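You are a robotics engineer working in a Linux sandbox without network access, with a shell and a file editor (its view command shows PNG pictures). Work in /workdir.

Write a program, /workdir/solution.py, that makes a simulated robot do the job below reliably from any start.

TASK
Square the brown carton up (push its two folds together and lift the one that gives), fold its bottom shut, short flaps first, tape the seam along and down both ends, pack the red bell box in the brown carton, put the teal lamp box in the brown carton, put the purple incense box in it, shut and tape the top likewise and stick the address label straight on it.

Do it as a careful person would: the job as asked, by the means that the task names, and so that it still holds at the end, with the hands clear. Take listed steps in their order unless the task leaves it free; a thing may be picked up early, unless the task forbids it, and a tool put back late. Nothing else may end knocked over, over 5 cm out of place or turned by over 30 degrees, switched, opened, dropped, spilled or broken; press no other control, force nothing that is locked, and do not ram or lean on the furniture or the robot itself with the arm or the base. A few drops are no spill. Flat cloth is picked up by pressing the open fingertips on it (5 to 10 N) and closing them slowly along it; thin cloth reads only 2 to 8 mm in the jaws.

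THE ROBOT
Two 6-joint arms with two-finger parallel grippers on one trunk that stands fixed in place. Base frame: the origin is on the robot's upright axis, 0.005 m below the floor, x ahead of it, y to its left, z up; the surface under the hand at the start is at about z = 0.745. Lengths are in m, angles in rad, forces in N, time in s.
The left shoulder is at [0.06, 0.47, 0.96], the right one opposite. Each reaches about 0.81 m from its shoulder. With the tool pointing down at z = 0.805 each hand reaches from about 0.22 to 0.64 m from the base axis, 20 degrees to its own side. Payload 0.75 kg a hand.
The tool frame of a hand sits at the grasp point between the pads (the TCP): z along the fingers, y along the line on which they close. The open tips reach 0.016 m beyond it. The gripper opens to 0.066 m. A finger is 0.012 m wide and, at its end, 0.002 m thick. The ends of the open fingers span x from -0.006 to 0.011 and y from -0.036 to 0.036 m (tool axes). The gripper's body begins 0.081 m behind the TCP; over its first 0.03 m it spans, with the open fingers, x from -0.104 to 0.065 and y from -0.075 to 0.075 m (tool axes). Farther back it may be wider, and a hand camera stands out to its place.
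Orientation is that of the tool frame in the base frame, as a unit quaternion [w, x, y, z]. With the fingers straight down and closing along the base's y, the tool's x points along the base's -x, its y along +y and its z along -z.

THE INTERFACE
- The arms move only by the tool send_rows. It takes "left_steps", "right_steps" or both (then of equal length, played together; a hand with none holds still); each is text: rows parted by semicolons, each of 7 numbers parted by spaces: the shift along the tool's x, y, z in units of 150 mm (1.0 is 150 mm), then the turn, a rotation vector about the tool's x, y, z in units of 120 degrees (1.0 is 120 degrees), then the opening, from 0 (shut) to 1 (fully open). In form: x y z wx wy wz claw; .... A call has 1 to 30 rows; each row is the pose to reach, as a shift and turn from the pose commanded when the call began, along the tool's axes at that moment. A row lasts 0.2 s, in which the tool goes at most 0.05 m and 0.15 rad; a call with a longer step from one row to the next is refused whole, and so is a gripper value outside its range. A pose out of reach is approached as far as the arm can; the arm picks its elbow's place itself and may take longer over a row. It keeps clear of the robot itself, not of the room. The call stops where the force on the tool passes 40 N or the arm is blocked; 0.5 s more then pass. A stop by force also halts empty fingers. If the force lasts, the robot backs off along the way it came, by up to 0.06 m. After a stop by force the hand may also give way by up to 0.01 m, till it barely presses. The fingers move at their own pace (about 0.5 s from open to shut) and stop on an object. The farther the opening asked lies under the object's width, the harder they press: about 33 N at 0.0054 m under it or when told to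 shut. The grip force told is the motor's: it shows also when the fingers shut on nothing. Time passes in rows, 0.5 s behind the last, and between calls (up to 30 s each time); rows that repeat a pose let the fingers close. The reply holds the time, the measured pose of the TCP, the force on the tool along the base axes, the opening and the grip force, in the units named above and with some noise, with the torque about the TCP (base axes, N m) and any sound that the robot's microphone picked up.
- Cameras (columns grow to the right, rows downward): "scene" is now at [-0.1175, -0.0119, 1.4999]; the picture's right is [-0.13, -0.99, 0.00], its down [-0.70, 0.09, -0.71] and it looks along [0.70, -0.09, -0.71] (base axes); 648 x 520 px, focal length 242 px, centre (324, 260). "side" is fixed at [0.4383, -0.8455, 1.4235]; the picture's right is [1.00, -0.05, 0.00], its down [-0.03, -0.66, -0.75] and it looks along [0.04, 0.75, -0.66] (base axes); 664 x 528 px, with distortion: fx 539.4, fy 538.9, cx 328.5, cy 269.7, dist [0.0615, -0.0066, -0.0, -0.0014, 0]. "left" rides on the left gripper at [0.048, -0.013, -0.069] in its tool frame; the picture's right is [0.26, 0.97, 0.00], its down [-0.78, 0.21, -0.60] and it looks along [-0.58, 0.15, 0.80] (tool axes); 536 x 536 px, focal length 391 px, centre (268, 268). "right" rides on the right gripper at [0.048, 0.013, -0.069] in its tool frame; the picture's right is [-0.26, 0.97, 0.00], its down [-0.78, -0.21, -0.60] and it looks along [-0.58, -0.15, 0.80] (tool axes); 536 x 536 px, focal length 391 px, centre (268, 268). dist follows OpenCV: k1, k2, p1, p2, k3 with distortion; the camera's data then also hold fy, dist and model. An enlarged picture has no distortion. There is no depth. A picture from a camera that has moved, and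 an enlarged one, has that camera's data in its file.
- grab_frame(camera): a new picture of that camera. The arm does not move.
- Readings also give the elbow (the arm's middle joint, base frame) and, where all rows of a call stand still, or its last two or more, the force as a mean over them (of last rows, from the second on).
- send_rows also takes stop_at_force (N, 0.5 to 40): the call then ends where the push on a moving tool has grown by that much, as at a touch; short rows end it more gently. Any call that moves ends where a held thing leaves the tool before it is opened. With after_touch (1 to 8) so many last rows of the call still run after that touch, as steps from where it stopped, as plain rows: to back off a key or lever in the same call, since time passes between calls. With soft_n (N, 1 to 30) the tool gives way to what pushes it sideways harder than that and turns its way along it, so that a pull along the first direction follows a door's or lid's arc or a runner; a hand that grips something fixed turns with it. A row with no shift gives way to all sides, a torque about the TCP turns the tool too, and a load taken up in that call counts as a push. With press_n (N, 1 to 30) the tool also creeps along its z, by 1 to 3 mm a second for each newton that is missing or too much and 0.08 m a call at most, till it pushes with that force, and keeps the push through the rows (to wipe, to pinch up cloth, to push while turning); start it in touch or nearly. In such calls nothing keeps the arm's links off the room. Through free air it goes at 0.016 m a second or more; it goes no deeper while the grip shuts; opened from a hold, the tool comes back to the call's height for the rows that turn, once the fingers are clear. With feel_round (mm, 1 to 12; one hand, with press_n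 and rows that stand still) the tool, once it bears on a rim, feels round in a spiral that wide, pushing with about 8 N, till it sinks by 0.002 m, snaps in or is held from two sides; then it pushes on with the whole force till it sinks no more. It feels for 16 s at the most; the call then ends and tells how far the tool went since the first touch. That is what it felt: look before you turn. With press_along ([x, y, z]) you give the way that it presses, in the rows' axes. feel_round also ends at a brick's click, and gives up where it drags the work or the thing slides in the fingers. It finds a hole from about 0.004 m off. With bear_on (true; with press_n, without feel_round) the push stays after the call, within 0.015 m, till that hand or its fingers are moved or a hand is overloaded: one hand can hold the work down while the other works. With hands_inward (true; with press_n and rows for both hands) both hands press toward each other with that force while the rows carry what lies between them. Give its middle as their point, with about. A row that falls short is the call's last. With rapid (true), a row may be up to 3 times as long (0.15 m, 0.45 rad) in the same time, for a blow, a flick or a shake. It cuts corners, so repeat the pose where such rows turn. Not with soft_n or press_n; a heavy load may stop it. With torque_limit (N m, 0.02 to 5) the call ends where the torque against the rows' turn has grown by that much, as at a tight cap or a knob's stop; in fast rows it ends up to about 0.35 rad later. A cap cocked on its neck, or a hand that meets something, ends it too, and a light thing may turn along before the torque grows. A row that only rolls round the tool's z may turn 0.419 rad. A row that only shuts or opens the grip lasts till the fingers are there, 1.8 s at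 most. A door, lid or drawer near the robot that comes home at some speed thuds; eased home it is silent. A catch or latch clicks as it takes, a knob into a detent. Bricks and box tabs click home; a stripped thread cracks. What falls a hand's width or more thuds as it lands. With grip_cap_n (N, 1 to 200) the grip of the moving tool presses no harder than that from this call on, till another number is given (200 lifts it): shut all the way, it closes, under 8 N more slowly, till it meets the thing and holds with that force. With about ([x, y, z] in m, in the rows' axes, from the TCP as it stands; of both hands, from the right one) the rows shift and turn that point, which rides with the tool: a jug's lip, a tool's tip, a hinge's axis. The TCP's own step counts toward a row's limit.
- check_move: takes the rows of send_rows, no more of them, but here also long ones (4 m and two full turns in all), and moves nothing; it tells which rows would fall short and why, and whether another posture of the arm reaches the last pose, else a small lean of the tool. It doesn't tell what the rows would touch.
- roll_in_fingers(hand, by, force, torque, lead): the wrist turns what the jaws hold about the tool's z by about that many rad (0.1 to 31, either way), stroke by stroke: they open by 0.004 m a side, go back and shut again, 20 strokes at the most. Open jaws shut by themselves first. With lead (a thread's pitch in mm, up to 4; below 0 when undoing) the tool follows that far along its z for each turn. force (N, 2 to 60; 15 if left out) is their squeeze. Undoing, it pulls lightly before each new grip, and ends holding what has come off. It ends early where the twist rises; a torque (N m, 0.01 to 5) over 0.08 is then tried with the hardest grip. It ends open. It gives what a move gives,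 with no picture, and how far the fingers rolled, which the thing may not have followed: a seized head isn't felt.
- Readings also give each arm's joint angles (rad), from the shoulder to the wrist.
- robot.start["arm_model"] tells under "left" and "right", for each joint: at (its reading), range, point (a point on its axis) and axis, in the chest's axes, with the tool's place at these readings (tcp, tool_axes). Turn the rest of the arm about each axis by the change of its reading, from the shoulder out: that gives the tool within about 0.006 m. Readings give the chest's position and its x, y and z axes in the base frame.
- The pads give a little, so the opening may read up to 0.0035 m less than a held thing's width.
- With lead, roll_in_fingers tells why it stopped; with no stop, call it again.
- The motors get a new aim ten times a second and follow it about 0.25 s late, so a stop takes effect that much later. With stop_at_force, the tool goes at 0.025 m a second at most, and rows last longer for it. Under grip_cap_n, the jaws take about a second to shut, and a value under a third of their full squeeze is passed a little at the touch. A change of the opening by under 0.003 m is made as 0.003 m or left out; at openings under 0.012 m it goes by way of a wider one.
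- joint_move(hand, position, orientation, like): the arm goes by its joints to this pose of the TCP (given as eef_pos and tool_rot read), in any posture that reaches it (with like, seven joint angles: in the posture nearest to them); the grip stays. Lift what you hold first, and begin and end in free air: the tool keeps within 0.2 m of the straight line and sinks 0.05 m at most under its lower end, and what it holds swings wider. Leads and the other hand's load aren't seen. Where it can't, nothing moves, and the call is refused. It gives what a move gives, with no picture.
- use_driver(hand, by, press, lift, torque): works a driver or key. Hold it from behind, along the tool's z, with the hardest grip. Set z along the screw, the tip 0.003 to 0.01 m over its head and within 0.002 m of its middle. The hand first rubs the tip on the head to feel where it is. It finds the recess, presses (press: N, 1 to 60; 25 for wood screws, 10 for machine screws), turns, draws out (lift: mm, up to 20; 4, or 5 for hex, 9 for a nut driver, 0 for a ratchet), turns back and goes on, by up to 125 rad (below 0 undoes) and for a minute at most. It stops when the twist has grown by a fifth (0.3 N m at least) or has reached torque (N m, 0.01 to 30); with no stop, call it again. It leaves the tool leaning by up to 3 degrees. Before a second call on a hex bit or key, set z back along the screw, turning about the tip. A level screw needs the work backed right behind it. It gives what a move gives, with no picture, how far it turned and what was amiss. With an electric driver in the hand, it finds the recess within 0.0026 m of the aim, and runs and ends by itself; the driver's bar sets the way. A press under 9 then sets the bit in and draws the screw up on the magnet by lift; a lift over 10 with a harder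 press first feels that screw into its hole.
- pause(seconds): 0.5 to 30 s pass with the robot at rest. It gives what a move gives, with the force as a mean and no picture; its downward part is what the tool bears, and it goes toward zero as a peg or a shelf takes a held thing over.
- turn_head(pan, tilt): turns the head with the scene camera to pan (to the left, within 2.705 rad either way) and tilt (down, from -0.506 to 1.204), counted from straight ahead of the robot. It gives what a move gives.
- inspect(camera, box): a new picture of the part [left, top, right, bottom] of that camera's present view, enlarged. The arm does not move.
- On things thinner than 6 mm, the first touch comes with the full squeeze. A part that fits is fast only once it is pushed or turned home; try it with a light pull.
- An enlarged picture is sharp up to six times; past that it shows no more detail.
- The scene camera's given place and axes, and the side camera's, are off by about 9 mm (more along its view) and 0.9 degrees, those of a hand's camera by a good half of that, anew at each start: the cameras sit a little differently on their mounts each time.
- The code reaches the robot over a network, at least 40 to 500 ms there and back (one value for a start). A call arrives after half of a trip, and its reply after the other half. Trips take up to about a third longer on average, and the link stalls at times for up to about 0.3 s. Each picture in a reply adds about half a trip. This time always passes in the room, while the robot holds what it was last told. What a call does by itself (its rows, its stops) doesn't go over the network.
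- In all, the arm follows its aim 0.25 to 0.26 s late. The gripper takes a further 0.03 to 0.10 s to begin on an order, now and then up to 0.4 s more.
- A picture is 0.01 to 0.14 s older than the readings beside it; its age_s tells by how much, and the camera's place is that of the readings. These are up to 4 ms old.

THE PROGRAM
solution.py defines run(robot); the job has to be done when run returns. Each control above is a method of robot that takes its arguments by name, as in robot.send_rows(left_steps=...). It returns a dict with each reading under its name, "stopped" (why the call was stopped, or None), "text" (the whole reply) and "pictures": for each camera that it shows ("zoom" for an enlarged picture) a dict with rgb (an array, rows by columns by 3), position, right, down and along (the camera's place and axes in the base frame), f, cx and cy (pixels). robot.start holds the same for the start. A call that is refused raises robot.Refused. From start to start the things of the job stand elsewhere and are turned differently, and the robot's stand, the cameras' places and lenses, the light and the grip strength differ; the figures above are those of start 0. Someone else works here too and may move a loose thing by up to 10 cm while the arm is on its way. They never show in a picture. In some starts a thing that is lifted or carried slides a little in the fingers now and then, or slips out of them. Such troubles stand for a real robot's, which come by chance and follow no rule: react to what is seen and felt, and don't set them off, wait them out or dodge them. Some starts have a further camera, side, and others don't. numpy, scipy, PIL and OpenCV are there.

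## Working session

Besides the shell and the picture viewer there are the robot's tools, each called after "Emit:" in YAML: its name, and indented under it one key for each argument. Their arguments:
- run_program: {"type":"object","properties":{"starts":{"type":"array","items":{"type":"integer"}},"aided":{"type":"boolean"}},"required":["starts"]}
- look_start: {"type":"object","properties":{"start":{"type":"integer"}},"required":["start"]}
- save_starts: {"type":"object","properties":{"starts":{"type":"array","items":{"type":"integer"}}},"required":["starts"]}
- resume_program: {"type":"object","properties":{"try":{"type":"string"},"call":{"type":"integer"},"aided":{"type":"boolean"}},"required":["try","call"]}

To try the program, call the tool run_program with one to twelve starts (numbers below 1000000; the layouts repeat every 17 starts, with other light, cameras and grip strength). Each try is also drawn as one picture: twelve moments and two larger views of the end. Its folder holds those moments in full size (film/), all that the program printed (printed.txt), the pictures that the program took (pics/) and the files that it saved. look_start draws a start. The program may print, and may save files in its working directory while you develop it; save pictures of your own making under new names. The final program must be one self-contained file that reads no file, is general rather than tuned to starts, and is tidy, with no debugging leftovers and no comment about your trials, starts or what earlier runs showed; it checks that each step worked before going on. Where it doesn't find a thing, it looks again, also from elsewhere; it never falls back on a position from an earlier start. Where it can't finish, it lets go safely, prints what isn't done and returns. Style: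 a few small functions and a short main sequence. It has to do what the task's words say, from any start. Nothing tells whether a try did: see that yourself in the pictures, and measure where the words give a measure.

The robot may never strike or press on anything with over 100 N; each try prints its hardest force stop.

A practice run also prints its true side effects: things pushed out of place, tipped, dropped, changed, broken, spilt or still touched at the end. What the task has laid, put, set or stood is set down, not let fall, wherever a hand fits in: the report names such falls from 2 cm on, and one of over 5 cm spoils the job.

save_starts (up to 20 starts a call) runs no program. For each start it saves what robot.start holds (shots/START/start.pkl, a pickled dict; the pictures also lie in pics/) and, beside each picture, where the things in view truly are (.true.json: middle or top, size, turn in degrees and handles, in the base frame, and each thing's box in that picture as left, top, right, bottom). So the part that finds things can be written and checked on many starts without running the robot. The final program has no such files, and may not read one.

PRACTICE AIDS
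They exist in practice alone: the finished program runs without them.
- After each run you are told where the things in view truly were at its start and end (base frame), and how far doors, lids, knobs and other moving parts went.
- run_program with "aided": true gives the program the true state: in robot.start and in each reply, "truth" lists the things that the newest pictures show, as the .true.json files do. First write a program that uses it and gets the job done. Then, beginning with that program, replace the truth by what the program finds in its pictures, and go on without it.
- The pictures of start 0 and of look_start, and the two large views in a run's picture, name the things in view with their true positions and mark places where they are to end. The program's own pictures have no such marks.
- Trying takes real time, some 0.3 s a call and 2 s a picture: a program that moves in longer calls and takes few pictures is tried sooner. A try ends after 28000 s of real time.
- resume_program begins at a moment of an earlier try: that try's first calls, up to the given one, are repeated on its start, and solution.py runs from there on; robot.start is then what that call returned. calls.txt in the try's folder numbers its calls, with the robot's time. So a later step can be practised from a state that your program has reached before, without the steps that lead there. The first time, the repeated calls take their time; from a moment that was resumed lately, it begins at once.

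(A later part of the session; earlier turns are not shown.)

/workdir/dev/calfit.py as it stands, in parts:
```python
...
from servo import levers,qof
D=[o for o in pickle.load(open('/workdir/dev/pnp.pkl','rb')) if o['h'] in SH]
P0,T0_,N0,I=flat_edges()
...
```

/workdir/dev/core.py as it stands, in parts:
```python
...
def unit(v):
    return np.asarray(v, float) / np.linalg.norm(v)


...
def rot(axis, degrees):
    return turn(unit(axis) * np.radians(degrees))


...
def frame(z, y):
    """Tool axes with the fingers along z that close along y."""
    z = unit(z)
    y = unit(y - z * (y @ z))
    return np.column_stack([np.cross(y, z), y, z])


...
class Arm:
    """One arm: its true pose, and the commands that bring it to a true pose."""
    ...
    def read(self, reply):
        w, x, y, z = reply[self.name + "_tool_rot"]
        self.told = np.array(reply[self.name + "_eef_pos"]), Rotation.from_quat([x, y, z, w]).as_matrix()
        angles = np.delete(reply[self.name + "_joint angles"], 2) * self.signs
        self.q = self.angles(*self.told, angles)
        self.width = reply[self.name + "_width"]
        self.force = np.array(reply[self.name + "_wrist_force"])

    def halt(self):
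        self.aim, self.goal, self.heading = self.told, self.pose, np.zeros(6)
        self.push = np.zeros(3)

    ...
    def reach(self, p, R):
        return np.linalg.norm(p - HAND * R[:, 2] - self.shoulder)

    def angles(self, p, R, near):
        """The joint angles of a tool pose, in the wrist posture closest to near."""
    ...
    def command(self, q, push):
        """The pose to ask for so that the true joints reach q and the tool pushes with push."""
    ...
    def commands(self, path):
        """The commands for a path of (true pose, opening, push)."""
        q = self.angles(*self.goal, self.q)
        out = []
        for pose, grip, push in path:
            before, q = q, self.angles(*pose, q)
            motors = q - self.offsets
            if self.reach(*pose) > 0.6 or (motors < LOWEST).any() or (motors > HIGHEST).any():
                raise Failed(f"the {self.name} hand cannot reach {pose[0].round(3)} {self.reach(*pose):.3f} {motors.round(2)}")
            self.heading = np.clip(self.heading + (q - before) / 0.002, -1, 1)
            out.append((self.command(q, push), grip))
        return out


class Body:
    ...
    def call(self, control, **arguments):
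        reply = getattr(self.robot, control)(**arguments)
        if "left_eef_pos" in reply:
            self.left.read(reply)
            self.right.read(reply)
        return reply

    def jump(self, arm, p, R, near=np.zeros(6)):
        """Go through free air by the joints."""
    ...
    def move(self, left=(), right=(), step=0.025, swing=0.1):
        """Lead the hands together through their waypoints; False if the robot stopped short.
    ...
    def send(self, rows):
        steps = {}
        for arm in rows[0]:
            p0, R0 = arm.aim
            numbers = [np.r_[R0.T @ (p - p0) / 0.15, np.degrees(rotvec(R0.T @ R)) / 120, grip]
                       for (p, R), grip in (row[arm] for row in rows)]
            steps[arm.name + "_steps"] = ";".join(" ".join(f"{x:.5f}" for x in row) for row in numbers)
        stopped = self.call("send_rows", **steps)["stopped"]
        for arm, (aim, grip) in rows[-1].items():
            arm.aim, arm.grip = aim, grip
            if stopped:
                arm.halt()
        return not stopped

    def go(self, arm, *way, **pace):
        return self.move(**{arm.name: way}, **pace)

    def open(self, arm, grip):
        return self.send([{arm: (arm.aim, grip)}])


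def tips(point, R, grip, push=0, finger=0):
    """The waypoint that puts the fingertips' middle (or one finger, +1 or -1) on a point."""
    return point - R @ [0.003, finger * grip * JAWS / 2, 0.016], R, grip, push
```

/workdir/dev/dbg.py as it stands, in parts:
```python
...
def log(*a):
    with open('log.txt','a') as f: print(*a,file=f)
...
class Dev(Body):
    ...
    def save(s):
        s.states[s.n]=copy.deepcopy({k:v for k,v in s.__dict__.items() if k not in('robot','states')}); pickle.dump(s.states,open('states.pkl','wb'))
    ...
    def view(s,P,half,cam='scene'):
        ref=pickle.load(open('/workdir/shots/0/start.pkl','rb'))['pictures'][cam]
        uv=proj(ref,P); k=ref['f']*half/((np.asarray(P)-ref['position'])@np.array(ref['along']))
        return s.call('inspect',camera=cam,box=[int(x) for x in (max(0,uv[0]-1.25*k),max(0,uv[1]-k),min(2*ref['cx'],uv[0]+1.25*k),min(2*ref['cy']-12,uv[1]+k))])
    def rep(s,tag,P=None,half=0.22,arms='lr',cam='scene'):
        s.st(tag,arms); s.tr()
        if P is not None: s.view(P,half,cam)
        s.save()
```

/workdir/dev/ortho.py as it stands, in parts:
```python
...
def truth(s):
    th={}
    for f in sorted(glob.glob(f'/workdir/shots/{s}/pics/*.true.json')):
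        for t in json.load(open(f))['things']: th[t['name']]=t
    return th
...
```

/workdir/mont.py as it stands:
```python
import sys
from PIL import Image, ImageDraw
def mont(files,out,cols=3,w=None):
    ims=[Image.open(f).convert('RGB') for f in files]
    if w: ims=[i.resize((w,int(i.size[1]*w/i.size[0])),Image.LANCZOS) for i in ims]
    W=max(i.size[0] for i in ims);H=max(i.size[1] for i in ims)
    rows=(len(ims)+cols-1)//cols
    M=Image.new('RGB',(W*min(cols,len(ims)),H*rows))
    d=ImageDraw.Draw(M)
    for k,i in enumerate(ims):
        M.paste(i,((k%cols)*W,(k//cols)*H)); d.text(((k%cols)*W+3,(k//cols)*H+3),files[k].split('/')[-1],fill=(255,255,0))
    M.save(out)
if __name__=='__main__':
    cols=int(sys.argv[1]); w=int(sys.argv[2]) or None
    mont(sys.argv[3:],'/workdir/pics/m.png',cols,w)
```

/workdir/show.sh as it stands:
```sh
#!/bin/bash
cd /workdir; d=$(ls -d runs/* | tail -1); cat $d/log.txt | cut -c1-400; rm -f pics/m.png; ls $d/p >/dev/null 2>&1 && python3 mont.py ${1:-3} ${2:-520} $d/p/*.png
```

View /workdir/start0/pics/000_side.png

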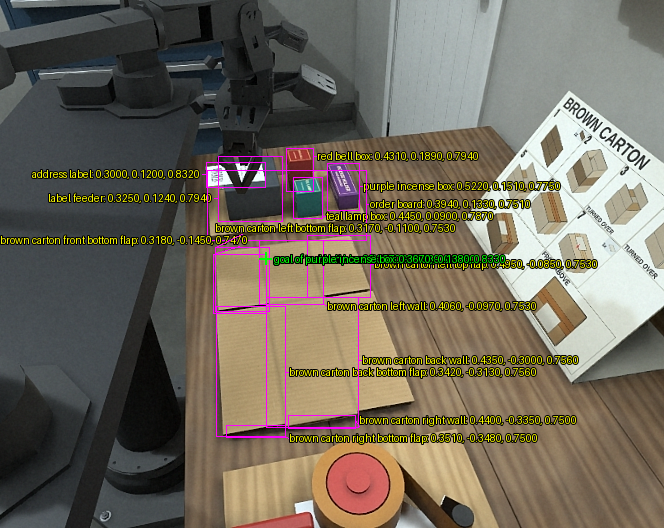

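View /workdir/start0/pics/000_scene.png

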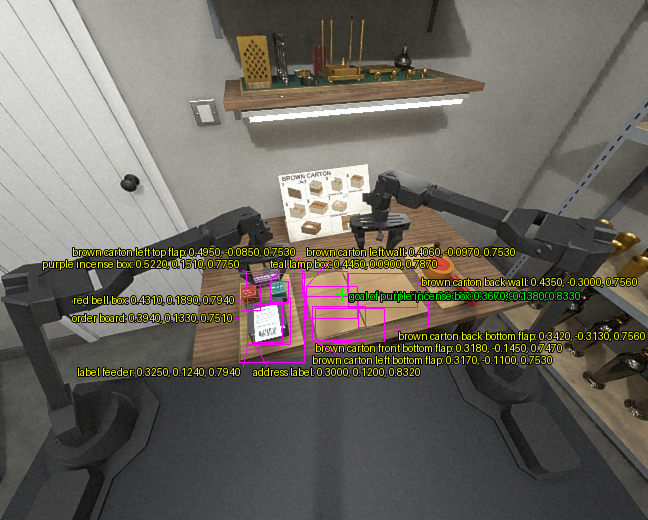

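```bash
cd /workdir; cat runs/025_start0/log.txt | cut -c1-600; cat shots/0/pics/000_scene.true.json | python3 -c "
import json,sys
d=json.load(sys.stdin)
for t in (d if isinstance(d,list) else d.get('things',d)): print(t)
"; ls pics
```

```text
[46] send_rows: None ["right hand out of reach, approached as far as the arm can: row 4 (row 4: the arm would meet the robot's body; short by 0.018 m and 0.017 rad)"]
[46] before | r [ 0.268 -0.349  0.932] e[ 2 -2 18] a0.6 F[-2 -3  9] w25.9 r0.10
      carton [0.438, -0.287, 0.747] yaw-84.0 tilt0 lw=75 rw=75 
[ 1.4974  0.3098  2.9972 -1.8405  1.5812  1.7356]
[48] in | r [ 0.39  -0.332  0.942] e[ 0  1 28] a1.9 F[-6 -4  4] w25.9 r0.18
      carton [0.491, -0.279, 0.747] yaw-80.0 tilt0 bbf=2 lw=66 rw=66 
[49] pinch | r [ 0.39  -0.332  0.941] e[ 0  2 27] a1.5 F[-5 -4  3] w0.0 r0.18
      carton [0.491, -0.279, 0.747] yaw-80.0 tilt0 bbf=2 lw=66 rw=66 
[51] lift | r [ 0.389 -0.333  0.972] e[-1  0 18] a0.5 F[  4   3 -13] w0.0 r0.17
      carton [0.491, -0.279, 0.747] yaw-80.0 tilt0 bbf=2 lw=66 rw=66 
[52] 30 | r [ 0.415 -0.276  1.053] e[-2  4 21] a1.1 F[-4 -5 -4] w0.0 r0.32
      carton [0.491, -0.279, 0.747] yaw-80.0 tilt0 bbf=2 lw=66 rw=66 
[54] 60 | r [ 0.426 -0.226  1.055] e[-1  3 18] a0.8 F[-8 -7 -5] w0.0 r0.44
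      carton [0.491, -0.279, 0.747] yaw-80.0 tilt0 bbf=2 lw=66 rw=66 
[55] 90 | r [ 0.459 -0.145  1.005] e[-1  2 18] a0.9 F[-15 -12  -7] w0.0 r0.57
      carton [0.491, -0.279, 0.747] yaw-80.0 tilt0 bbf=2 lw=66 rw=66 
[58] down | r [ 0.458 -0.145  0.951] e[-1  2 14] a0.8 F[6 4 5] w0.0 r0.55
      carton [0.491, -0.279, 0.747] yaw-80.0 tilt0 bbf=2 lw=66 rw=66 
[60] send_rows: None ['right hand out of reach, approached as far as the arm can: row 11 (row 11: the arm is stretched; short by 0.004 m and 0.0 rad)']
[60] free | r [ 0.458 -0.146  1.081] e[-1  1 14] a1.1 F[-11 -10  -7] w25.9 r0.60
      carton [0.491, -0.279, 0.747] yaw-80.0 tilt0 bbf=2 lw=66 rw=66 
{'name': 'brown carton', 'centre': [0.411, -0.132, 0.747], 'size': [0.24, 0.101, 0.004], 'yaw': -82.0, 'tilt': 0, 'foot_top_z': [0.745, 0.748]}
{'name': 'red bell box', 'centre': [0.431, 0.189, 0.794], 'size': [0.05, 0.05, 0.075], 'yaw': -82.0, 'tilt': 0, 'foot_top_z': [0.757, 0.832], 'box': [241, 285, 260, 310]}
{'name': 'brown carton inside', 'top': [0.367, -0.138, 0.833], 'size': [0.228, 0.158], 'yaw': -82.0}
{'name': 'teal lamp box', 'centre': [0.445, 0.09, 0.787], 'size': [0.052, 0.052, 0.06], 'yaw': -82.0, 'tilt': 0, 'foot_top_z': [0.757, 0.817], 'box': [270, 281, 288, 302]}
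{'name': 'purple incense box', 'centre': [0.522, 0.151, 0.775], 'size': [0.13, 0.042, 0.036], 'yaw': -82.0, 'tilt': 0, 'foot_top_z': [0.757, 0.793], 'box': [246, 271, 279, 289]}
{'name': 'address label', 'centre': [0.3, 0.12, 0.832], 'size': [0.076, 0.114, 0.0], 'yaw': -82.0, 'tilt': 0, 'foot_top_z': [0.831, 0.833], 'box': [253, 304, 282, 342]}
{'name': 'label feeder', 'centre': [0.325, 0.124, 0.794], 'size': [0.12, 0.118, 0.075], 'yaw': -82.0, 'tilt': 0, 'foot_top_z': [0.757, 0.832], 'box': [247, 297, 290, 344]}
{'name': 'order board', 'centre': [0.394, 0.133, 0.751], 'size': [0.2, 0.32, 0.012], 'yaw': -82.0, 'tilt': 0, 'foot_top_z': [0.745, 0.757], 'box': [239, 273, 304, 362]}
{'name': 'brown carton back bottom flap', 'centre': [0.342, -0.313, 0.756], 'handles': [[0.313, -0.357, 0.756]], 'moves': 'turns', 'axis': [0.14, -0.99, 0.0], 'pivot': [0.385, -0.307, 0.756], 'now': 0.0, 'shut_open': [90.0, 0.0], 'box': [358, 293, 428, 327]}
{'name': 'brown carton front bottom flap', 'centre': [0.318, -0.145, 0.747], 'handles': [[0.278, -0.111, 0.747]], 'moves': 'turns', 'axis': [-0.14, 0.99, 0.0], 'pivot': [0.361, -0.139, 0.747], 'now': 0.0, 'shut_open': [90.0, 0.0], 'box': [315, 308, 384, 341]}
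{'name': 'brown carton back wall', 'centre': [0.435, -0.3, 0.756], 'moves': 'turns', 'axis': [-0.99, -0.14, 0.0], 'pivot': [0.452, -0.419, 0.754], 'now': 178.0, 'shut_open': [90.0, 0.0], 'box': [348, 273, 417, 307]}
{'name': 'brown carton left bottom flap', 'centre': [0.317, -0.11, 0.753], 'handles': [[0.286, -0.142, 0.754]], 'moves': 'turns', 'axis': [0.14, -0.99, 0.03], 'pivot': [0.36, -0.104, 0.753], 'now': 0.0, 'shut_open': [90.0, 0.0], 'box': [312, 306, 365, 340]}
{'name': 'brown carton left wall', 'centre': [0.406, -0.097, 0.753], 'moves': 'turns', 'axis': [-0.99, -0.14, 0.0], 'pivot': [0.418, -0.181, 0.755], 'now': 2.0, 'shut_open': [90.0, 0.0], 'box': [306, 286, 357, 318]}
{'name': 'brown carton right bottom flap', 'centre': [0.351, -0.348, 0.75], 'handles': [[0.312, -0.325, 0.749]], 'moves': 'turns', 'axis': [-0.14, 0.99, -0.03], 'pivot': [0.393, -0.342, 0.75], 'now': -0.0, 'shut_open': [90.0, 0.0]}
{'name': 'brown carton right wall', 'centre': [0.44, -0.335, 0.75], 'moves': 'turns', 'axis': [-0.99, -0.14, 0.0], 'pivot': [0.428, -0.251, 0.748], 'now': 2.0, 'shut_open': [90.0, 0.0]}
{'name': 'brown carton left top flap', 'centre': [0.495, -0.085, 0.753], 'handles': [[0.53, -0.08, 0.753]], 'moves': 'turns', 'axis': [-0.14, 0.99, -0.03], 'pivot': [0.452, -0.091, 0.753], 'now': 0.0, 'shut_open': [90.0, 0.0], 'box': [302, 271, 347, 296]}
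all_scene.png
all_side.png
m.png
```

```bash
cd /workdir; python3 - <<'E'
import re
s=open('dev/core.py').read()
s=s.replace("if self.reach(*pose) > 0.6 or (motors","if not 0.14 < self.reach(*pose) < 0.596 or (motors")
s=s.replace('''        stopped = self.call("send_rows", **steps)["stopped"]
        for arm, (aim, grip) in rows[-1].items():
            arm.aim, arm.grip = aim, grip
            if stopped:
                arm.halt()
        return not stopped''','''        reply = self.call("send_rows", **steps)
        for arm, (aim, grip) in rows[-1].items():
            arm.aim, arm.grip = aim, grip
            if reply["stopped"]:
                arm.halt()
            elif f"{arm.name} hand out of reach" in reply["text"] and f"row {len(rows)}:" in reply["text"]:
                arm.aim = arm.command(arm.q + arm.offsets, np.zeros(3))
        return not reply["stopped"]''')
open('dev/core.py','w').write(s)
E
cat > solution.py <<'E'
import sys; sys.path.insert(0,'/workdir/dev')
from dbg import *
def run(robot):
    b=Dev(robot,('019_start0',43)); l,r=b.left,b.right
    Rz=rot(Z,6); v=Rz@X; u=-Rz@Y
    B=np.array([0.442,-0.331,0.914]); V=np.array([0.42,-0.25,0.9])
    b.move(left=[(l.goal[0]+0.15*Z,l.goal[1]),(l.goal[0]+0.22*Z+0.25*Y,l.goal[1])],right=[(r.goal[0]+0.05*Z,r.goal[1])])
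    a=rot(Z,-20)@v
    R=frame(a,-Z); G=B-0.038*v-0.02*u
    b.jump(r,*tips(G-0.125*a+0.08*Z,R,1)[:2],near=np.array([0,0,0,-1.5,1,0]))
    b.go(r,tips(G-0.125*a,R,0.5)); b.rep('before',V,arms='r'); log(r.q)
    b.go(r,tips(G-0.025*a,R,0.5),tips(G,frame(v,-Z),0.5),step=0.01); b.rep('in',arms='r'); R=frame(v,-Z)
    b.open(r,0); b.rep('pinch',V,arms='r')
    b.go(r,tips(G+0.04*Z,R,0),step=0.008); b.rep('lift',arms='r')
    b.go(r,tips(G+0.11*Z+0.03*v-0.02*u,rot(u,-30)@R,0),step=0.01,swing=0.05); b.rep('30',V,arms='r')
    b.go(r,tips(G+0.11*Z+0.06*v-0.05*u,rot(u,-60)@R,0),step=0.01,swing=0.05); b.rep('60',arms='r')
    G=np.array([0.46,-0.22,0.745+0.174])
    b.go(r,tips(G+0.06*Z,rot(u,-90)@R,0),step=0.01,swing=0.05); b.rep('90',V,arms='r'); b.view(V,0.3,'side'); log(r.q)
E
python3 - <<'E'
import sys; sys.path.insert(0,'/workdir/dev')
from dbg import *
st=pickle.load(open('/workdir/shots/0/start.pkl','rb'))
r=Arm('right',st)
Rz=rot(Z,6); v=Rz@X; u=-Rz@Y
B=np.array([0.442,-0.331,0.914]);a=rot(Z,-20)@v;G=B-0.038*v-0.02*u
for sg in (1,-1):
  R=frame(a,-sg*Z);R0=frame(v,-sg*Z); q=np.array([0,0,0,-1.5,1,0]); G2=np.array([0.46,-0.22,0.745+0.174])
  for w in [tips(G-0.125*a,R,0.5),tips(G-0.025*a,R,0.5),tips(G,R0,0.5),tips(G+0.11*Z+0.03*v-0.02*u,rot(u,-30)@R0,0),tips(G2+0.06*Z,rot(u,-90)@R0,0),tips(G2+0.06*Z,rot(Z,-90)@rot(u,-90)@R0,0)]:
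    q=r.angles(w[0],w[1],q); print(sg,q,r.reach(w[0],w[1]))
E
```

```text
1 [ 1.5198  0.4297  2.507  -1.3814  1.6099  1.3696] 0.24492332606827422
1 [ 1.1025  0.4311  2.5014 -1.79    1.5247  1.3669] 0.24646065801844724
1 [ 0.8161  0.396   2.6965 -2.4296  1.5336  1.5387] 0.19141224140284036
1 [ 0.7207 -0.2768  2.3074 -1.3084  0.5446  0.0359] 0.2989226527192582
1 [ 0.5643  0.4057  1.2227  0.      1.5132 -1.1112] 0.5280473506525813
1 [0.5558 0.4109 1.2144 0.     1.5162 0.4511] 0.5292794491039543
-1 [ 1.5247  0.4246  2.5278 -1.376   1.6078 -1.7564] 0.23914524324739733
-1 [ 1.0968  0.426   2.5221 -1.7963  1.527  -1.7593] 0.24071947920016082
-1 [ 0.7911  0.3951  2.7095 -2.4548  1.5422 -1.5942] 0.18766710450423613
-1 [ 0.7004 -0.2885  2.3179 -1.3076  0.5273 -3.1171] 0.29613349736708766
-1 [ 0.5529  0.3957  1.2385 -3.1416 -1.5074 -1.1226] 0.5256920918834428
-1 [ 0.5614  0.3904  1.2467 -3.1416 -1.5045  0.4567] 0.5244515656914513
```

Emit:
resume_program:
  try: "019_start0"
  call: 43
  aided: true

```text
start 0: the program ran to its end; ended at 99 s after 14 calls; force stops 0; side effects: carton back is still touched; carton back bottom is still touched; picture: runs/026_start0/film.png
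truly, at the start (base frame, m): brown carton middle [0.411, -0.132, 0.747], turned -82.0 degrees; red bell box middle [0.431, 0.189, 0.794], turned -82.0 degrees; brown carton inside top [0.367, -0.138, 0.833], turned -82.0 degrees; teal lamp box middle [0.445, 0.09, 0.787], turned -82.0 degrees; purple incense box middle [0.522, 0.151, 0.775], turned -82.0 degrees; address label middle [0.3, 0.12, 0.832], turned -82.0 degrees; label feeder middle [0.325, 0.124, 0.794], turned -82.0 degrees; order board middle [0.394, 0.133, 0.751], turned -82.0 degrees; brown carton back bottom flap middle [0.342, -0.313, 0.756], turned to 0.0 degrees (shut 90.0, open 0.0); brown carton front bottom flap middle [0.318, -0.145, 0.747], turned to 0.0 degrees (shut 90.0, open 0.0); brown carton back wall middle [0.435, -0.3, 0.756], turned to 178.0 degrees (shut 90.0, open 0.0); brown carton left bottom flap middle [0.317, -0.11, 0.753], turned to 0.0 degrees (shut 90.0, open 0.0); brown carton left wall middle [0.406, -0.097, 0.753], turned to 2.0 degrees (shut 90.0, open 0.0); brown carton right bottom flap middle [0.351, -0.348, 0.75], turned to -0.0 degrees (shut 90.0, open 0.0); brown carton right wall middle [0.44, -0.335, 0.75], turned to 2.0 degrees (shut 90.0, open 0.0); brown carton left top flap middle [0.495, -0.085, 0.753], turned to 0.0 degrees (shut 90.0, open 0.0)
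truly, at the end (base frame, m): brown carton middle [0.296, -0.249, 0.927], turned -83.0 degrees; red bell box middle [0.431, 0.189, 0.794], turned -82.0 degrees; brown carton inside top [0.382, -0.24, 0.972], turned -83.0 degrees; teal lamp box middle [0.445, 0.09, 0.787], turned -82.0 degrees; purple incense box middle [0.522, 0.151, 0.775], turned -82.0 degrees; address label middle [0.3, 0.12, 0.832], turned -82.0 degrees; brown carton back bottom flap middle [0.468, -0.271, 1.021], turned to -0.4 degrees (shut 90.0, open 0.0); brown carton back wall middle [0.469, -0.268, 0.927], turned to 103.4 degrees (shut 90.0, open 0.0); brown carton left bottom flap middle [0.369, -0.14, 1.02], turned to 0.0 degrees (shut 90.0, open 0.0); brown carton left wall middle [0.369, -0.137, 0.931], turned to 76.6 degrees (shut 90.0, open 0.0); brown carton back top flap middle [0.469, -0.265, 0.834], turned to 0.0 degrees (shut 90.0, open 0.0); brown carton front bottom flap middle [0.296, -0.251, 1.021], turned to 0.2 degrees (shut 90.0, open 0.0); brown carton right bottom flap middle [0.395, -0.382, 1.013], turned to -0.0 degrees (shut 90.0, open 0.0); brown carton right wall middle [0.396, -0.379, 0.924], turned to 76.6 degrees (shut 90.0, open 0.0); brown carton left top flap middle [0.37, -0.135, 0.841], turned to 0.0 degrees (shut 90.0, open 0.0); brown carton front top flap middle [0.297, -0.246, 0.833], turned to 0.3 degrees (shut 90.0, open 0.0)
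truly, parts that move: brown carton back bottom flap turns from 90 (shut) to 0 (open) degrees: 0 at the start, -0.4 to 0.5 on the way, -0.4 at the end; brown carton front bottom flap turns from 90 (shut) to 0 (open) degrees: 0 at the start, 0 to 0.2 on the way, 0.2 at the end; brown carton back wall turns from 90 (shut) to 0 (open) degrees: 178 at the start, 103.4 to 178 on the way, 103.4 at the end; brown carton left bottom flap turns from 90 (shut) to 0 (open) degrees: 0 at the start, 0 to 0 on the way, 0 at the end; brown carton left wall turns from 90 (shut) to 0 (open) degrees: 2 at the start, 2 to 76.6 on the way, 76.6 at the end; brown carton right bottom flap turns from 90 (shut) to 0 (open) degrees: -0 at the start, -0 to -0 on the way, -0 at the end; brown carton right wall turns from 90 (shut) to 0 (open) degrees: 2 at the start, 2 to 76.6 on the way, 76.6 at the end; brown carton left top flap turns from 90 (shut) to 0 (open) degrees: 0 at the start, 0 to 0 on the way, 0 at the end
```

```bash
cd /workdir; ./show.sh 3 520
```

```text
[46] before | r [ 0.267 -0.281  0.916] e[ 1 -3  2] a0.2 F[ 0 -6  6] w32.9 r0.24
      carton [0.438, -0.287, 0.747] yaw-84.0 tilt0 lw=74 rw=74 
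[ 1.5385  0.422   2.5173 -1.4465  1.5863  1.3783]
[48] in | r [ 0.385 -0.314  0.916] e[ 0 -1  2] a0.6 F[  4   5 -12] w32.9 r0.19
      carton [0.449, -0.291, 0.747] yaw-82.0 tilt0 lw=67 rw=67 
[49] pinch | r [ 0.385 -0.314  0.917] e[-1  0  3] a0.7 F[ 4  4 -3] w3.0 r0.19
      carton [0.447, -0.299, 0.751] yaw-82.0 tilt1 lw=71 rw=71 
[51] lift | r [ 0.386 -0.316  0.954] e[ 0 -2  0] a0.5 F[  5   4 -15] w3.0 r0.18
      carton [0.448, -0.316, 0.782] yaw-82.0 tilt2 lw=76 rw=76 
[52] 30 | r [ 0.415 -0.29   1.031] e[ 0  0 -1] a0.2 F[ 0  2 -7] w3.0 r0.30
      carton [0.388, -0.305, 0.853] yaw-82.0 tilt31 lw=76 rw=76 
[54] 60 | r [ 0.447 -0.257  1.036] e[-1  0 -2] a0.2 F[-9 -6 -6] w3.0 r0.43
      carton [0.336, -0.281, 0.897] yaw-83.0 tilt61 lw=77 rw=77 
[55] 90 | r [ 0.46  -0.218  0.994] e[ 0 -1 -1] a0.1 F[-13  -8  -7] w3.0 r0.53
      carton [0.296, -0.248, 0.927] yaw-84.0 tilt89 lw=77 rw=77 
[ 0.5878  0.4077  1.2312 -0.0611  1.4825 -1.1001]
```

View /workdir/pics/m.png

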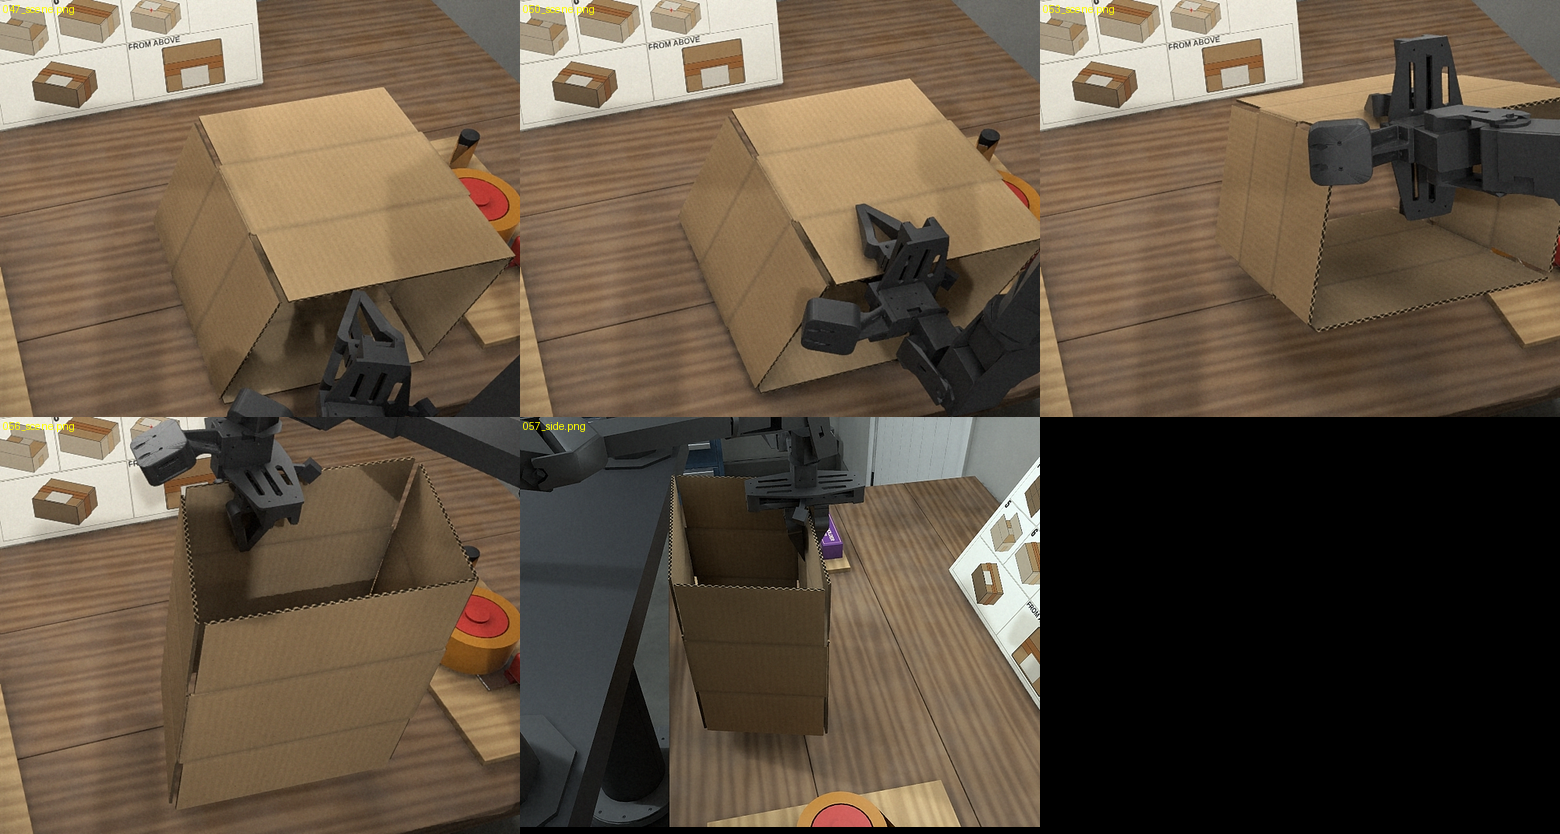

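```bash
cd /workdir
cat > solution.py <<'E'
import sys; sys.path.insert(0,'/workdir/dev')
from dbg import *
def run(robot):
    b=Dev(robot,('026_start0',55)); l,r=b.left,b.right
    V=np.array([0.42,-0.12,0.93])
    R=rot(Z,-95)@r.goal[1]; G=np.array([0.45,-0.21,0.745+0.183])
    b.go(r,tips(G+0.04*Z,R,0),swing=0.08); b.go(r,tips(G,R,0),step=0.006); b.rep('down',arms='r')
    b.open(r,0.3); b.go(r,tips(G+0.115*Z,R,0.3),step=0.012); b.rep('free',V,arms='r'); b.view(V,0.25,'side')
    for n,t in b.truth.items():
        if 'carton' in n and t['n']>=b.n-1: log(n,t.get('centre'),t.get('pivot'),t.get('axis'),t.get('now'))
    b.save()
E
```

```text
(no output)
```

Emit:
resume_program:
  try: "026_start0"
  call: 55
  aided: true

```text
start 0: the program ran to its end; ended at 110 s after 6 calls; force stops 0; side effects: none; picture: runs/027_start0/film.png
truly, at the start (base frame, m): brown carton middle [0.411, -0.132, 0.747], turned -82.0 degrees; red bell box middle [0.431, 0.189, 0.794], turned -82.0 degrees; brown carton inside top [0.367, -0.138, 0.833], turned -82.0 degrees; teal lamp box middle [0.445, 0.09, 0.787], turned -82.0 degrees; purple incense box middle [0.522, 0.151, 0.775], turned -82.0 degrees; address label middle [0.3, 0.12, 0.832], turned -82.0 degrees; label feeder middle [0.325, 0.124, 0.794], turned -82.0 degrees; order board middle [0.394, 0.133, 0.751], turned -82.0 degrees; brown carton back bottom flap middle [0.342, -0.313, 0.756], turned to 0.0 degrees (shut 90.0, open 0.0); brown carton front bottom flap middle [0.318, -0.145, 0.747], turned to 0.0 degrees (shut 90.0, open 0.0); brown carton back wall middle [0.435, -0.3, 0.756], turned to 178.0 degrees (shut 90.0, open 0.0); brown carton left bottom flap middle [0.317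, -0.11, 0.753], turned to 0.0 degrees (shut 90.0, open 0.0); brown carton left wall middle [0.406, -0.097, 0.753], turned to 2.0 degrees (shut 90.0, open 0.0); brown carton right bottom flap middle [0.351, -0.348, 0.75], turned to -0.0 degrees (shut 90.0, open 0.0); brown carton right wall middle [0.44, -0.335, 0.75], turned to 2.0 degrees (shut 90.0, open 0.0); brown carton left top flap middle [0.495, -0.085, 0.753], turned to 0.0 degrees (shut 90.0, open 0.0)
truly, at the end (base frame, m): brown carton middle [0.442, -0.042, 0.881], turned -178.0 degrees; red bell box middle [0.431, 0.189, 0.794], turned -82.0 degrees; brown carton inside top [0.445, -0.129, 0.926], turned -178.0 degrees; teal lamp box middle [0.445, 0.09, 0.787], turned -82.0 degrees; purple incense box middle [0.522, 0.151, 0.775], turned -82.0 degrees; address label middle [0.3, 0.12, 0.832], turned -82.0 degrees; brown carton back bottom flap middle [0.404, -0.212, 0.975], turned to -0.3 degrees (shut 90.0, open 0.0); brown carton left bottom flap middle [0.545, -0.124, 0.971], turned to 0.0 degrees (shut 90.0, open 0.0); brown carton back wall middle [0.404, -0.212, 0.881], turned to 104.6 degrees (shut 90.0, open 0.0); brown carton front bottom flap middle [0.442, -0.043, 0.975], turned to 0.2 degrees (shut 90.0, open 0.0); brown carton right bottom flap middle [0.301, -0.13, 0.971], turned to -0.0 degrees (shut 90.0, open 0.0); brown carton left wall middle [0.545, -0.124, 0.881], turned to 75.4 degrees (shut 90.0, open 0.0); label feeder middle [0.325, 0.124, 0.794], turned -82.0 degrees; brown carton right wall middle [0.301, -0.13, 0.881], turned to 75.4 degrees (shut 90.0, open 0.0); order board middle [0.394, 0.133, 0.751], turned -82.0 degrees; brown carton back top flap middle [0.404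, -0.212, 0.787], turned to -0.0 degrees (shut 90.0, open 0.0)
truly, parts that move: brown carton back bottom flap turns from 90 (shut) to 0 (open) degrees: 0 at the start, -0.6 to 0.5 on the way, -0.3 at the end; brown carton front bottom flap turns from 90 (shut) to 0 (open) degrees: 0 at the start, 0 to 0.2 on the way, 0.2 at the end; brown carton back wall turns from 90 (shut) to 0 (open) degrees: 178 at the start, 103.4 to 178 on the way, 104.6 at the end; brown carton left bottom flap turns from 90 (shut) to 0 (open) degrees: 0 at the start, 0 to 0 on the way, 0 at the end; brown carton left wall turns from 90 (shut) to 0 (open) degrees: 2 at the start, 2 to 76.6 on the way, 75.4 at the end; brown carton right bottom flap turns from 90 (shut) to 0 (open) degrees: -0 at the start, -0 to -0 on the way, -0 at the end; brown carton right wall turns from 90 (shut) to 0 (open) degrees: 2 at the start, 2 to 76.6 on the way, 75.4 at the end; brown carton left top flap turns from 90 (shut) to 0 (open) degrees: 0 at the start, 0 to 0 on the way, 0 at the end
```

```bash
cd /workdir; ./show.sh 2 520
```

```text
[57] down | r [ 0.453 -0.21   0.946] e[0 0 2] a0.2 F[ 2  1 11] w3.0 r0.51
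      carton [0.442, -0.042, 0.881] yaw-178.0 tilt90 lw=75 rw=75 
[59] free | r [ 0.451 -0.208  1.057] e[-2  2 -2] a0.2 F[-15 -10  -8] w20.0 r0.56
      carton [0.442, -0.042, 0.881] yaw-178.0 tilt90 lw=75 rw=75 
brown carton [0.442, -0.042, 0.881] None None None
brown carton inside None None None None
brown carton back bottom flap [0.404, -0.212, 0.975] [0.404, -0.212, 0.932] [-1.0, -0.03, 0.0] -0.3
brown carton front bottom flap [0.442, -0.043, 0.975] [0.442, -0.042, 0.932] [1.0, 0.03, 0.0] 0.2
brown carton back wall [0.404, -0.212, 0.881] [0.284, -0.213, 0.881] [0.0, 0.0, 1.0] 104.6
brown carton left bottom flap [0.545, -0.124, 0.971] [0.545, -0.124, 0.928] [-0.22, -0.97, 0.0] 0.0
brown carton left wall [0.545, -0.124, 0.881] [0.524, -0.207, 0.881] [0.0, 0.0, 1.0] 75.4
brown carton right bottom flap [0.301, -0.13, 0.971] [0.301, -0.13, 0.928] [0.22, 0.97, 0.0] -0.0
brown carton right wall [0.301, -0.13, 0.881] [0.322, -0.048, 0.881] [0.0, 0.0, 1.0] 75.4
brown carton back top flap [0.404, -0.212, 0.787] [0.404, -0.212, 0.831] [1.0, 0.03, 0.0] -0.0
```

View /workdir/pics/m.png

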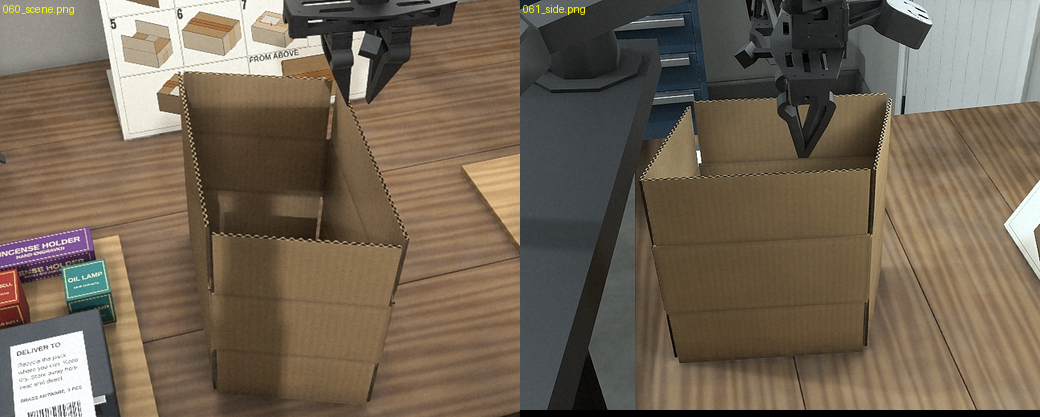

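```bash
cd /workdir; cat > solution.py <<'E'
import sys; sys.path.insert(0,'/workdir/dev')
from dbg import *
def run(robot):
    b=Dev(robot,('027_start0',59)); l,r=b.left,b.right
    V=np.array([0.42,-0.12,0.93])
    H=np.array([0.301,-0.13,0.928]); n=unit([0.97,-0.22,0]); s=np.cross(Z,n)
    def at(a,rad,off=0.004):
        a=np.radians(a); return H+rad*(np.cos(a)*Z+np.sin(a)*n)+off*(np.sin(a)*Z-np.cos(a)*n)
    R=frame(-Z,Y); R1=rot(Y,-25)@R
    b.go(r,tips(H-0.03*n+0.12*Z,R1,0),tips(H-0.015*n+0.07*Z,R1,0))
    for a,rad,lean in((15,.07,25),(30,.068,15),(50,.062,0),(70,.055,0),(90,.045,0)):
        b.go(r,tips(at(a,rad),rot(Y,-lean)@R,0),step=0.006); b.rep(f'{a}',V if a in(30,90) else None,arms='r')
    b.go(r,tips(at(70,.055),R,0),tips(at(40,.06),R,0),tips(at(0,.08),R,0),tips(at(0,.12),R,0),step=0.008); b.rep('free',V,arms='r')
E
```

```text
(no output)
```

Emit:
resume_program:
  try: "027_start0"
  call: 59
  aided: true

```text
start 0: the program ran to its end; ended at 125 s after 10 calls; force stops 0; side effects: none; picture: runs/028_start0/film.png
truly, at the start (base frame, m): brown carton middle [0.411, -0.132, 0.747], turned -82.0 degrees; red bell box middle [0.431, 0.189, 0.794], turned -82.0 degrees; brown carton inside top [0.367, -0.138, 0.833], turned -82.0 degrees; teal lamp box middle [0.445, 0.09, 0.787], turned -82.0 degrees; purple incense box middle [0.522, 0.151, 0.775], turned -82.0 degrees; address label middle [0.3, 0.12, 0.832], turned -82.0 degrees; label feeder middle [0.325, 0.124, 0.794], turned -82.0 degrees; order board middle [0.394, 0.133, 0.751], turned -82.0 degrees; brown carton back bottom flap middle [0.342, -0.313, 0.756], turned to 0.0 degrees (shut 90.0, open 0.0); brown carton front bottom flap middle [0.318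, -0.145, 0.747], turned to 0.0 degrees (shut 90.0, open 0.0); brown carton back wall middle [0.435, -0.3, 0.756], turned to 178.0 degrees (shut 90.0, open 0.0); brown carton left bottom flap middle [0.317, -0.11, 0.753], turned to 0.0 degrees (shut 90.0, open 0.0); brown carton left wall middle [0.406, -0.097, 0.753], turned to 2.0 degrees (shut 90.0, open 0.0); brown carton right bottom flap middle [0.351, -0.348, 0.75], turned to -0.0 degrees (shut 90.0, open 0.0); brown carton right wall middle [0.44, -0.335, 0.75], turned to 2.0 degrees (shut 90.0, open 0.0); brown carton left top flap middle [0.495, -0.085, 0.753], turned to 0.0 degrees (shut 90.0, open 0.0)
truly, at the end (base frame, m): brown carton middle [0.52, -0.063, 0.881], turned -171.0 degrees; red bell box middle [0.431, 0.189, 0.794], turned -82.0 degrees; brown carton inside top [0.533, -0.149, 0.926], turned -171.0 degrees; teal lamp box middle [0.445, 0.09, 0.787], turned -82.0 degrees; purple incense box middle [0.522, 0.151, 0.775], turned -82.0 degrees; address label middle [0.3, 0.12, 0.832], turned -82.0 degrees; brown carton right bottom flap middle [0.38, -0.165, 0.971], turned to 1.5 degrees (shut 90.0, open 0.0); brown carton right wall middle [0.379, -0.165, 0.881], turned to 67.1 degrees (shut 90.0, open 0.0); brown carton back bottom flap middle [0.479, -0.232, 0.975], turned to -0.3 degrees (shut 90.0, open 0.0); label feeder middle [0.325, 0.124, 0.794], turned -82.0 degrees; brown carton front bottom flap middle [0.52, -0.063, 0.975], turned to 0.2 degrees (shut 90.0, open 0.0); order board middle [0.394, 0.133, 0.751], turned -82.0 degrees; brown carton back wall middle [0.479, -0.231, 0.881], turned to 112.9 degrees (shut 90.0, open 0.0); brown carton right top flap middle [0.379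, -0.165, 0.791], turned to -0.0 degrees (shut 90.0, open 0.0); brown carton front top flap middle [0.52, -0.063, 0.787], turned to 0.6 degrees (shut 90.0, open 0.0); brown carton left bottom flap middle [0.62, -0.13, 0.971], turned to 0.0 degrees (shut 90.0, open 0.0)
truly, parts that move: brown carton back bottom flap turns from 90 (shut) to 0 (open) degrees: 0 at the start, -0.6 to 0 on the way, -0.3 at the end; brown carton front bottom flap turns from 90 (shut) to 0 (open) degrees: 0 at the start, 0 to 0.2 on the way, 0.2 at the end; brown carton back wall turns from 90 (shut) to 0 (open) degrees: 178 at the start, 103.4 to 178 on the way, 112.9 at the end; brown carton left bottom flap turns from 90 (shut) to 0 (open) degrees: 0 at the start, 0 to 0 on the way, 0 at the end; brown carton left wall turns from 90 (shut) to 0 (open) degrees: 2 at the start, 2 to 76.6 on the way, 75.4 at the end; brown carton right bottom flap turns from 90 (shut) to 0 (open) degrees: -0 at the start, -0 to 4 on the way, 1.5 at the end; brown carton right wall turns from 90 (shut) to 0 (open) degrees: 2 at the start, 2 to 76.6 on the way, 67.1 at the end; brown carton left top flap turns from 90 (shut) to 0 (open) degrees: 0 at the start, 0 to 0 on the way, 0 at the end
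```

```bash
cd /workdir; ./show.sh 3 480
```

```text
[61] 15 | r [ 0.31  -0.134  1.012] e[-1 -1  0] a0.3 F[ -7 -10  -2] w0.0 r0.44
      carton [0.456, -0.05, 0.881] yaw-175.0 tilt90 rw=75 
[62] 30 | r [ 0.329 -0.137  1.005] e[-1  0  0] a0.4 F[ -8 -10  -3] w0.0 r0.46
      carton [0.474, -0.055, 0.881] yaw-173.0 tilt90 rbf=3 rw=71 
[64] 50 | r [ 0.347 -0.139  0.988] e[0 1 1] a0.5 F[-11 -10  -3] w0.0 r0.49
      carton [0.506, -0.058, 0.881] yaw-173.0 tilt90 rbf=4 rw=68 
[65] 70 | r [ 0.351 -0.141  0.967] e[-2  0  0] a0.4 F[0 2 6] w0.0 r0.49
      carton [0.518, -0.061, 0.881] yaw-172.0 tilt90 rbf=4 rw=67 
[66] 90 | r [ 0.346 -0.14   0.948] e[-2  0  0] a0.4 F[2 1 5] w0.0 r0.48
      carton [0.52, -0.062, 0.881] yaw-172.0 tilt90 rbf=2 rw=67 
[68] free | r [ 0.298 -0.129  1.063] e[-2  0 -1] a0.2 F[-6 -7 -7] w0.0 r0.51
      carton [0.52, -0.063, 0.881] yaw-171.0 tilt90 rbf=2 rw=67 
```

View /workdir/pics/m.png

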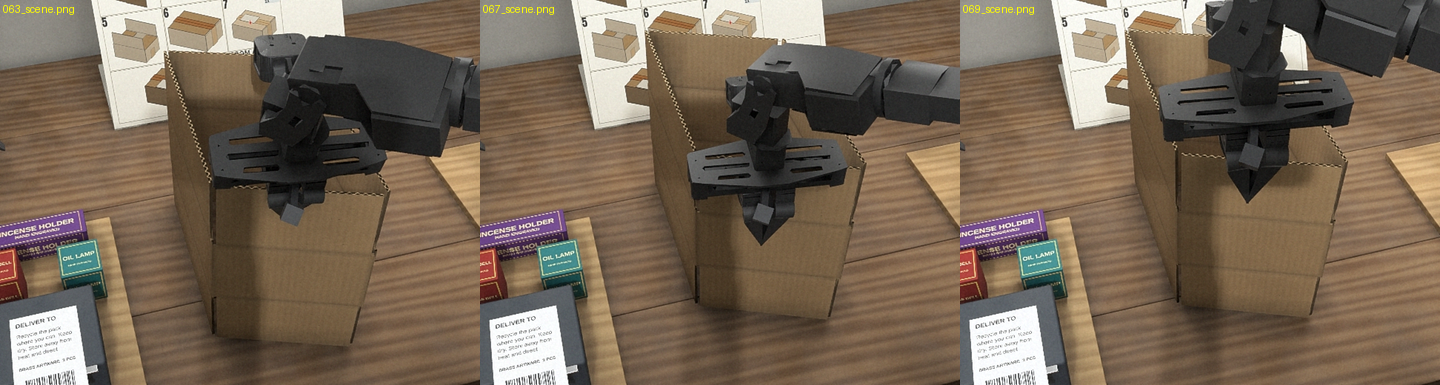

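```bash
cd /workdir
cat > solution.py <<'E'
import sys; sys.path.insert(0,'/workdir/dev')
from dbg import *
def run(robot):
    b=Dev(robot,('027_start0',59)); l,r=b.left,b.right
    V=np.array([0.42,-0.12,0.93])
    H=np.array([0.301,-0.13,0.928]); n=unit([0.97,-0.22,0]); s=np.cross(Z,n)
    d=lambda a: np.cos(np.radians(a))*Z+np.sin(np.radians(a))*n
    R=frame(-Z,Y)
    def way(a,lean,up=0):
        Rl=rot(Y,lean)@R
        return tips(H+0.085*d(a)-0.015*d(max(a,lean+20))+0.006*Rl[:,0]+up*Z,Rl,0)
    b.go(r,way(0,25,0.03),way(0,25,0.005))
    for a,lean in((8,25),(16,25),(30,25),(50,20),(70,10),(90,0)):
        b.go(r,way(a,lean,-0.005),step=0.006); b.rep(f'{a}',V if a in(50,90) else None,arms='r',cam='side')
    b.go(r,way(70,0),way(45,0),way(10,0),way(0,0,0.04),step=0.008); b.rep('free',V,arms='r')
E
```

```text
(no output)
```

Emit:
resume_program:
  try: "027_start0"
  call: 59
  aided: true

```text
start 0: the program ran to its end; ended at 126 s after 11 calls; force stops 0; side effects: none; picture: runs/029_start0/film.png
truly, at the start (base frame, m): brown carton middle [0.411, -0.132, 0.747], turned -82.0 degrees; red bell box middle [0.431, 0.189, 0.794], turned -82.0 degrees; brown carton inside top [0.367, -0.138, 0.833], turned -82.0 degrees; teal lamp box middle [0.445, 0.09, 0.787], turned -82.0 degrees; purple incense box middle [0.522, 0.151, 0.775], turned -82.0 degrees; address label middle [0.3, 0.12, 0.832], turned -82.0 degrees; label feeder middle [0.325, 0.124, 0.794], turned -82.0 degrees; order board middle [0.394, 0.133, 0.751], turned -82.0 degrees; brown carton back bottom flap middle [0.342, -0.313, 0.756], turned to 0.0 degrees (shut 90.0, open 0.0); brown carton front bottom flap middle [0.318, -0.145, 0.747], turned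 to 0.0 degrees (shut 90.0, open 0.0); brown carton back wall middle [0.435, -0.3, 0.756], turned to 178.0 degrees (shut 90.0, open 0.0); brown carton left bottom flap middle [0.317, -0.11, 0.753], turned to 0.0 degrees (shut 90.0, open 0.0); brown carton left wall middle [0.406, -0.097, 0.753], turned to 2.0 degrees (shut 90.0, open 0.0); brown carton right bottom flap middle [0.351, -0.348, 0.75], turned to -0.0 degrees (shut 90.0, open 0.0); brown carton right wall middle [0.44, -0.335, 0.75], turned to 2.0 degrees (shut 90.0, open 0.0); brown carton left top flap middle [0.495, -0.085, 0.753], turned to 0.0 degrees (shut 90.0, open 0.0)
truly, at the end (base frame, m): brown carton middle [0.508, -0.068, 0.881], turned 179.0 degrees; red bell box middle [0.431, 0.189, 0.794], turned -82.0 degrees; brown carton inside top [0.507, -0.155, 0.926], turned 179.0 degrees; teal lamp box middle [0.445, 0.09, 0.787], turned -82.0 degrees; purple incense box middle [0.522, 0.151, 0.775], turned -82.0 degrees; address label middle [0.3, 0.12, 0.832], turned -82.0 degrees; brown carton right bottom flap middle [0.388, -0.153, 0.969], turned to 17.8 degrees (shut 90.0, open 0.0); brown carton right wall middle [0.375, -0.151, 0.881], turned to 83.0 degrees (shut 90.0, open 0.0); brown carton back bottom flap middle [0.484, -0.241, 0.975], turned to -1.5 degrees (shut 90.0, open 0.0); label feeder middle [0.325, 0.124, 0.794], turned -82.0 degrees; brown carton front bottom flap middle [0.508, -0.068, 0.975], turned to 0.2 degrees (shut 90.0, open 0.0); order board middle [0.394, 0.133, 0.751], turned -82.0 degrees; brown carton right top flap middle [0.375, -0.151, 0.791], turned to -0.0 degrees (shut 90.0, open 0.0); brown carton back wall middle [0.484, -0.24, 0.881], turned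 to 97.0 degrees (shut 90.0, open 0.0); brown carton front top flap middle [0.508, -0.069, 0.787], turned to 1.0 degrees (shut 90.0, open 0.0); brown carton left bottom flap middle [0.618, -0.157, 0.971], turned to -0.0 degrees (shut 90.0, open 0.0)
truly, parts that move: brown carton back bottom flap turns from 90 (shut) to 0 (open) degrees: 0 at the start, -5.8 to 0 on the way, -1.5 at the end; brown carton front bottom flap turns from 90 (shut) to 0 (open) degrees: 0 at the start, 0 to 0.2 on the way, 0.2 at the end; brown carton back wall turns from 90 (shut) to 0 (open) degrees: 178 at the start, 96.7 to 178 on the way, 97 at the end; brown carton left bottom flap turns from 90 (shut) to 0 (open) degrees: 0 at the start, 0 to 0 on the way, -0 at the end; brown carton left wall turns from 90 (shut) to 0 (open) degrees: 2 at the start, 2 to 76.6 on the way, 75.4 at the end; brown carton right bottom flap turns from 90 (shut) to 0 (open) degrees: -0 at the start, -0 to 30.4 on the way, 17.8 at the end; brown carton right wall turns from 90 (shut) to 0 (open) degrees: 2 at the start, 2 to 83.3 on the way, 83 at the end; brown carton left top flap turns from 90 (shut) to 0 (open) degrees: 0 at the start, 0 to 0 on the way, 0 at the end
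```

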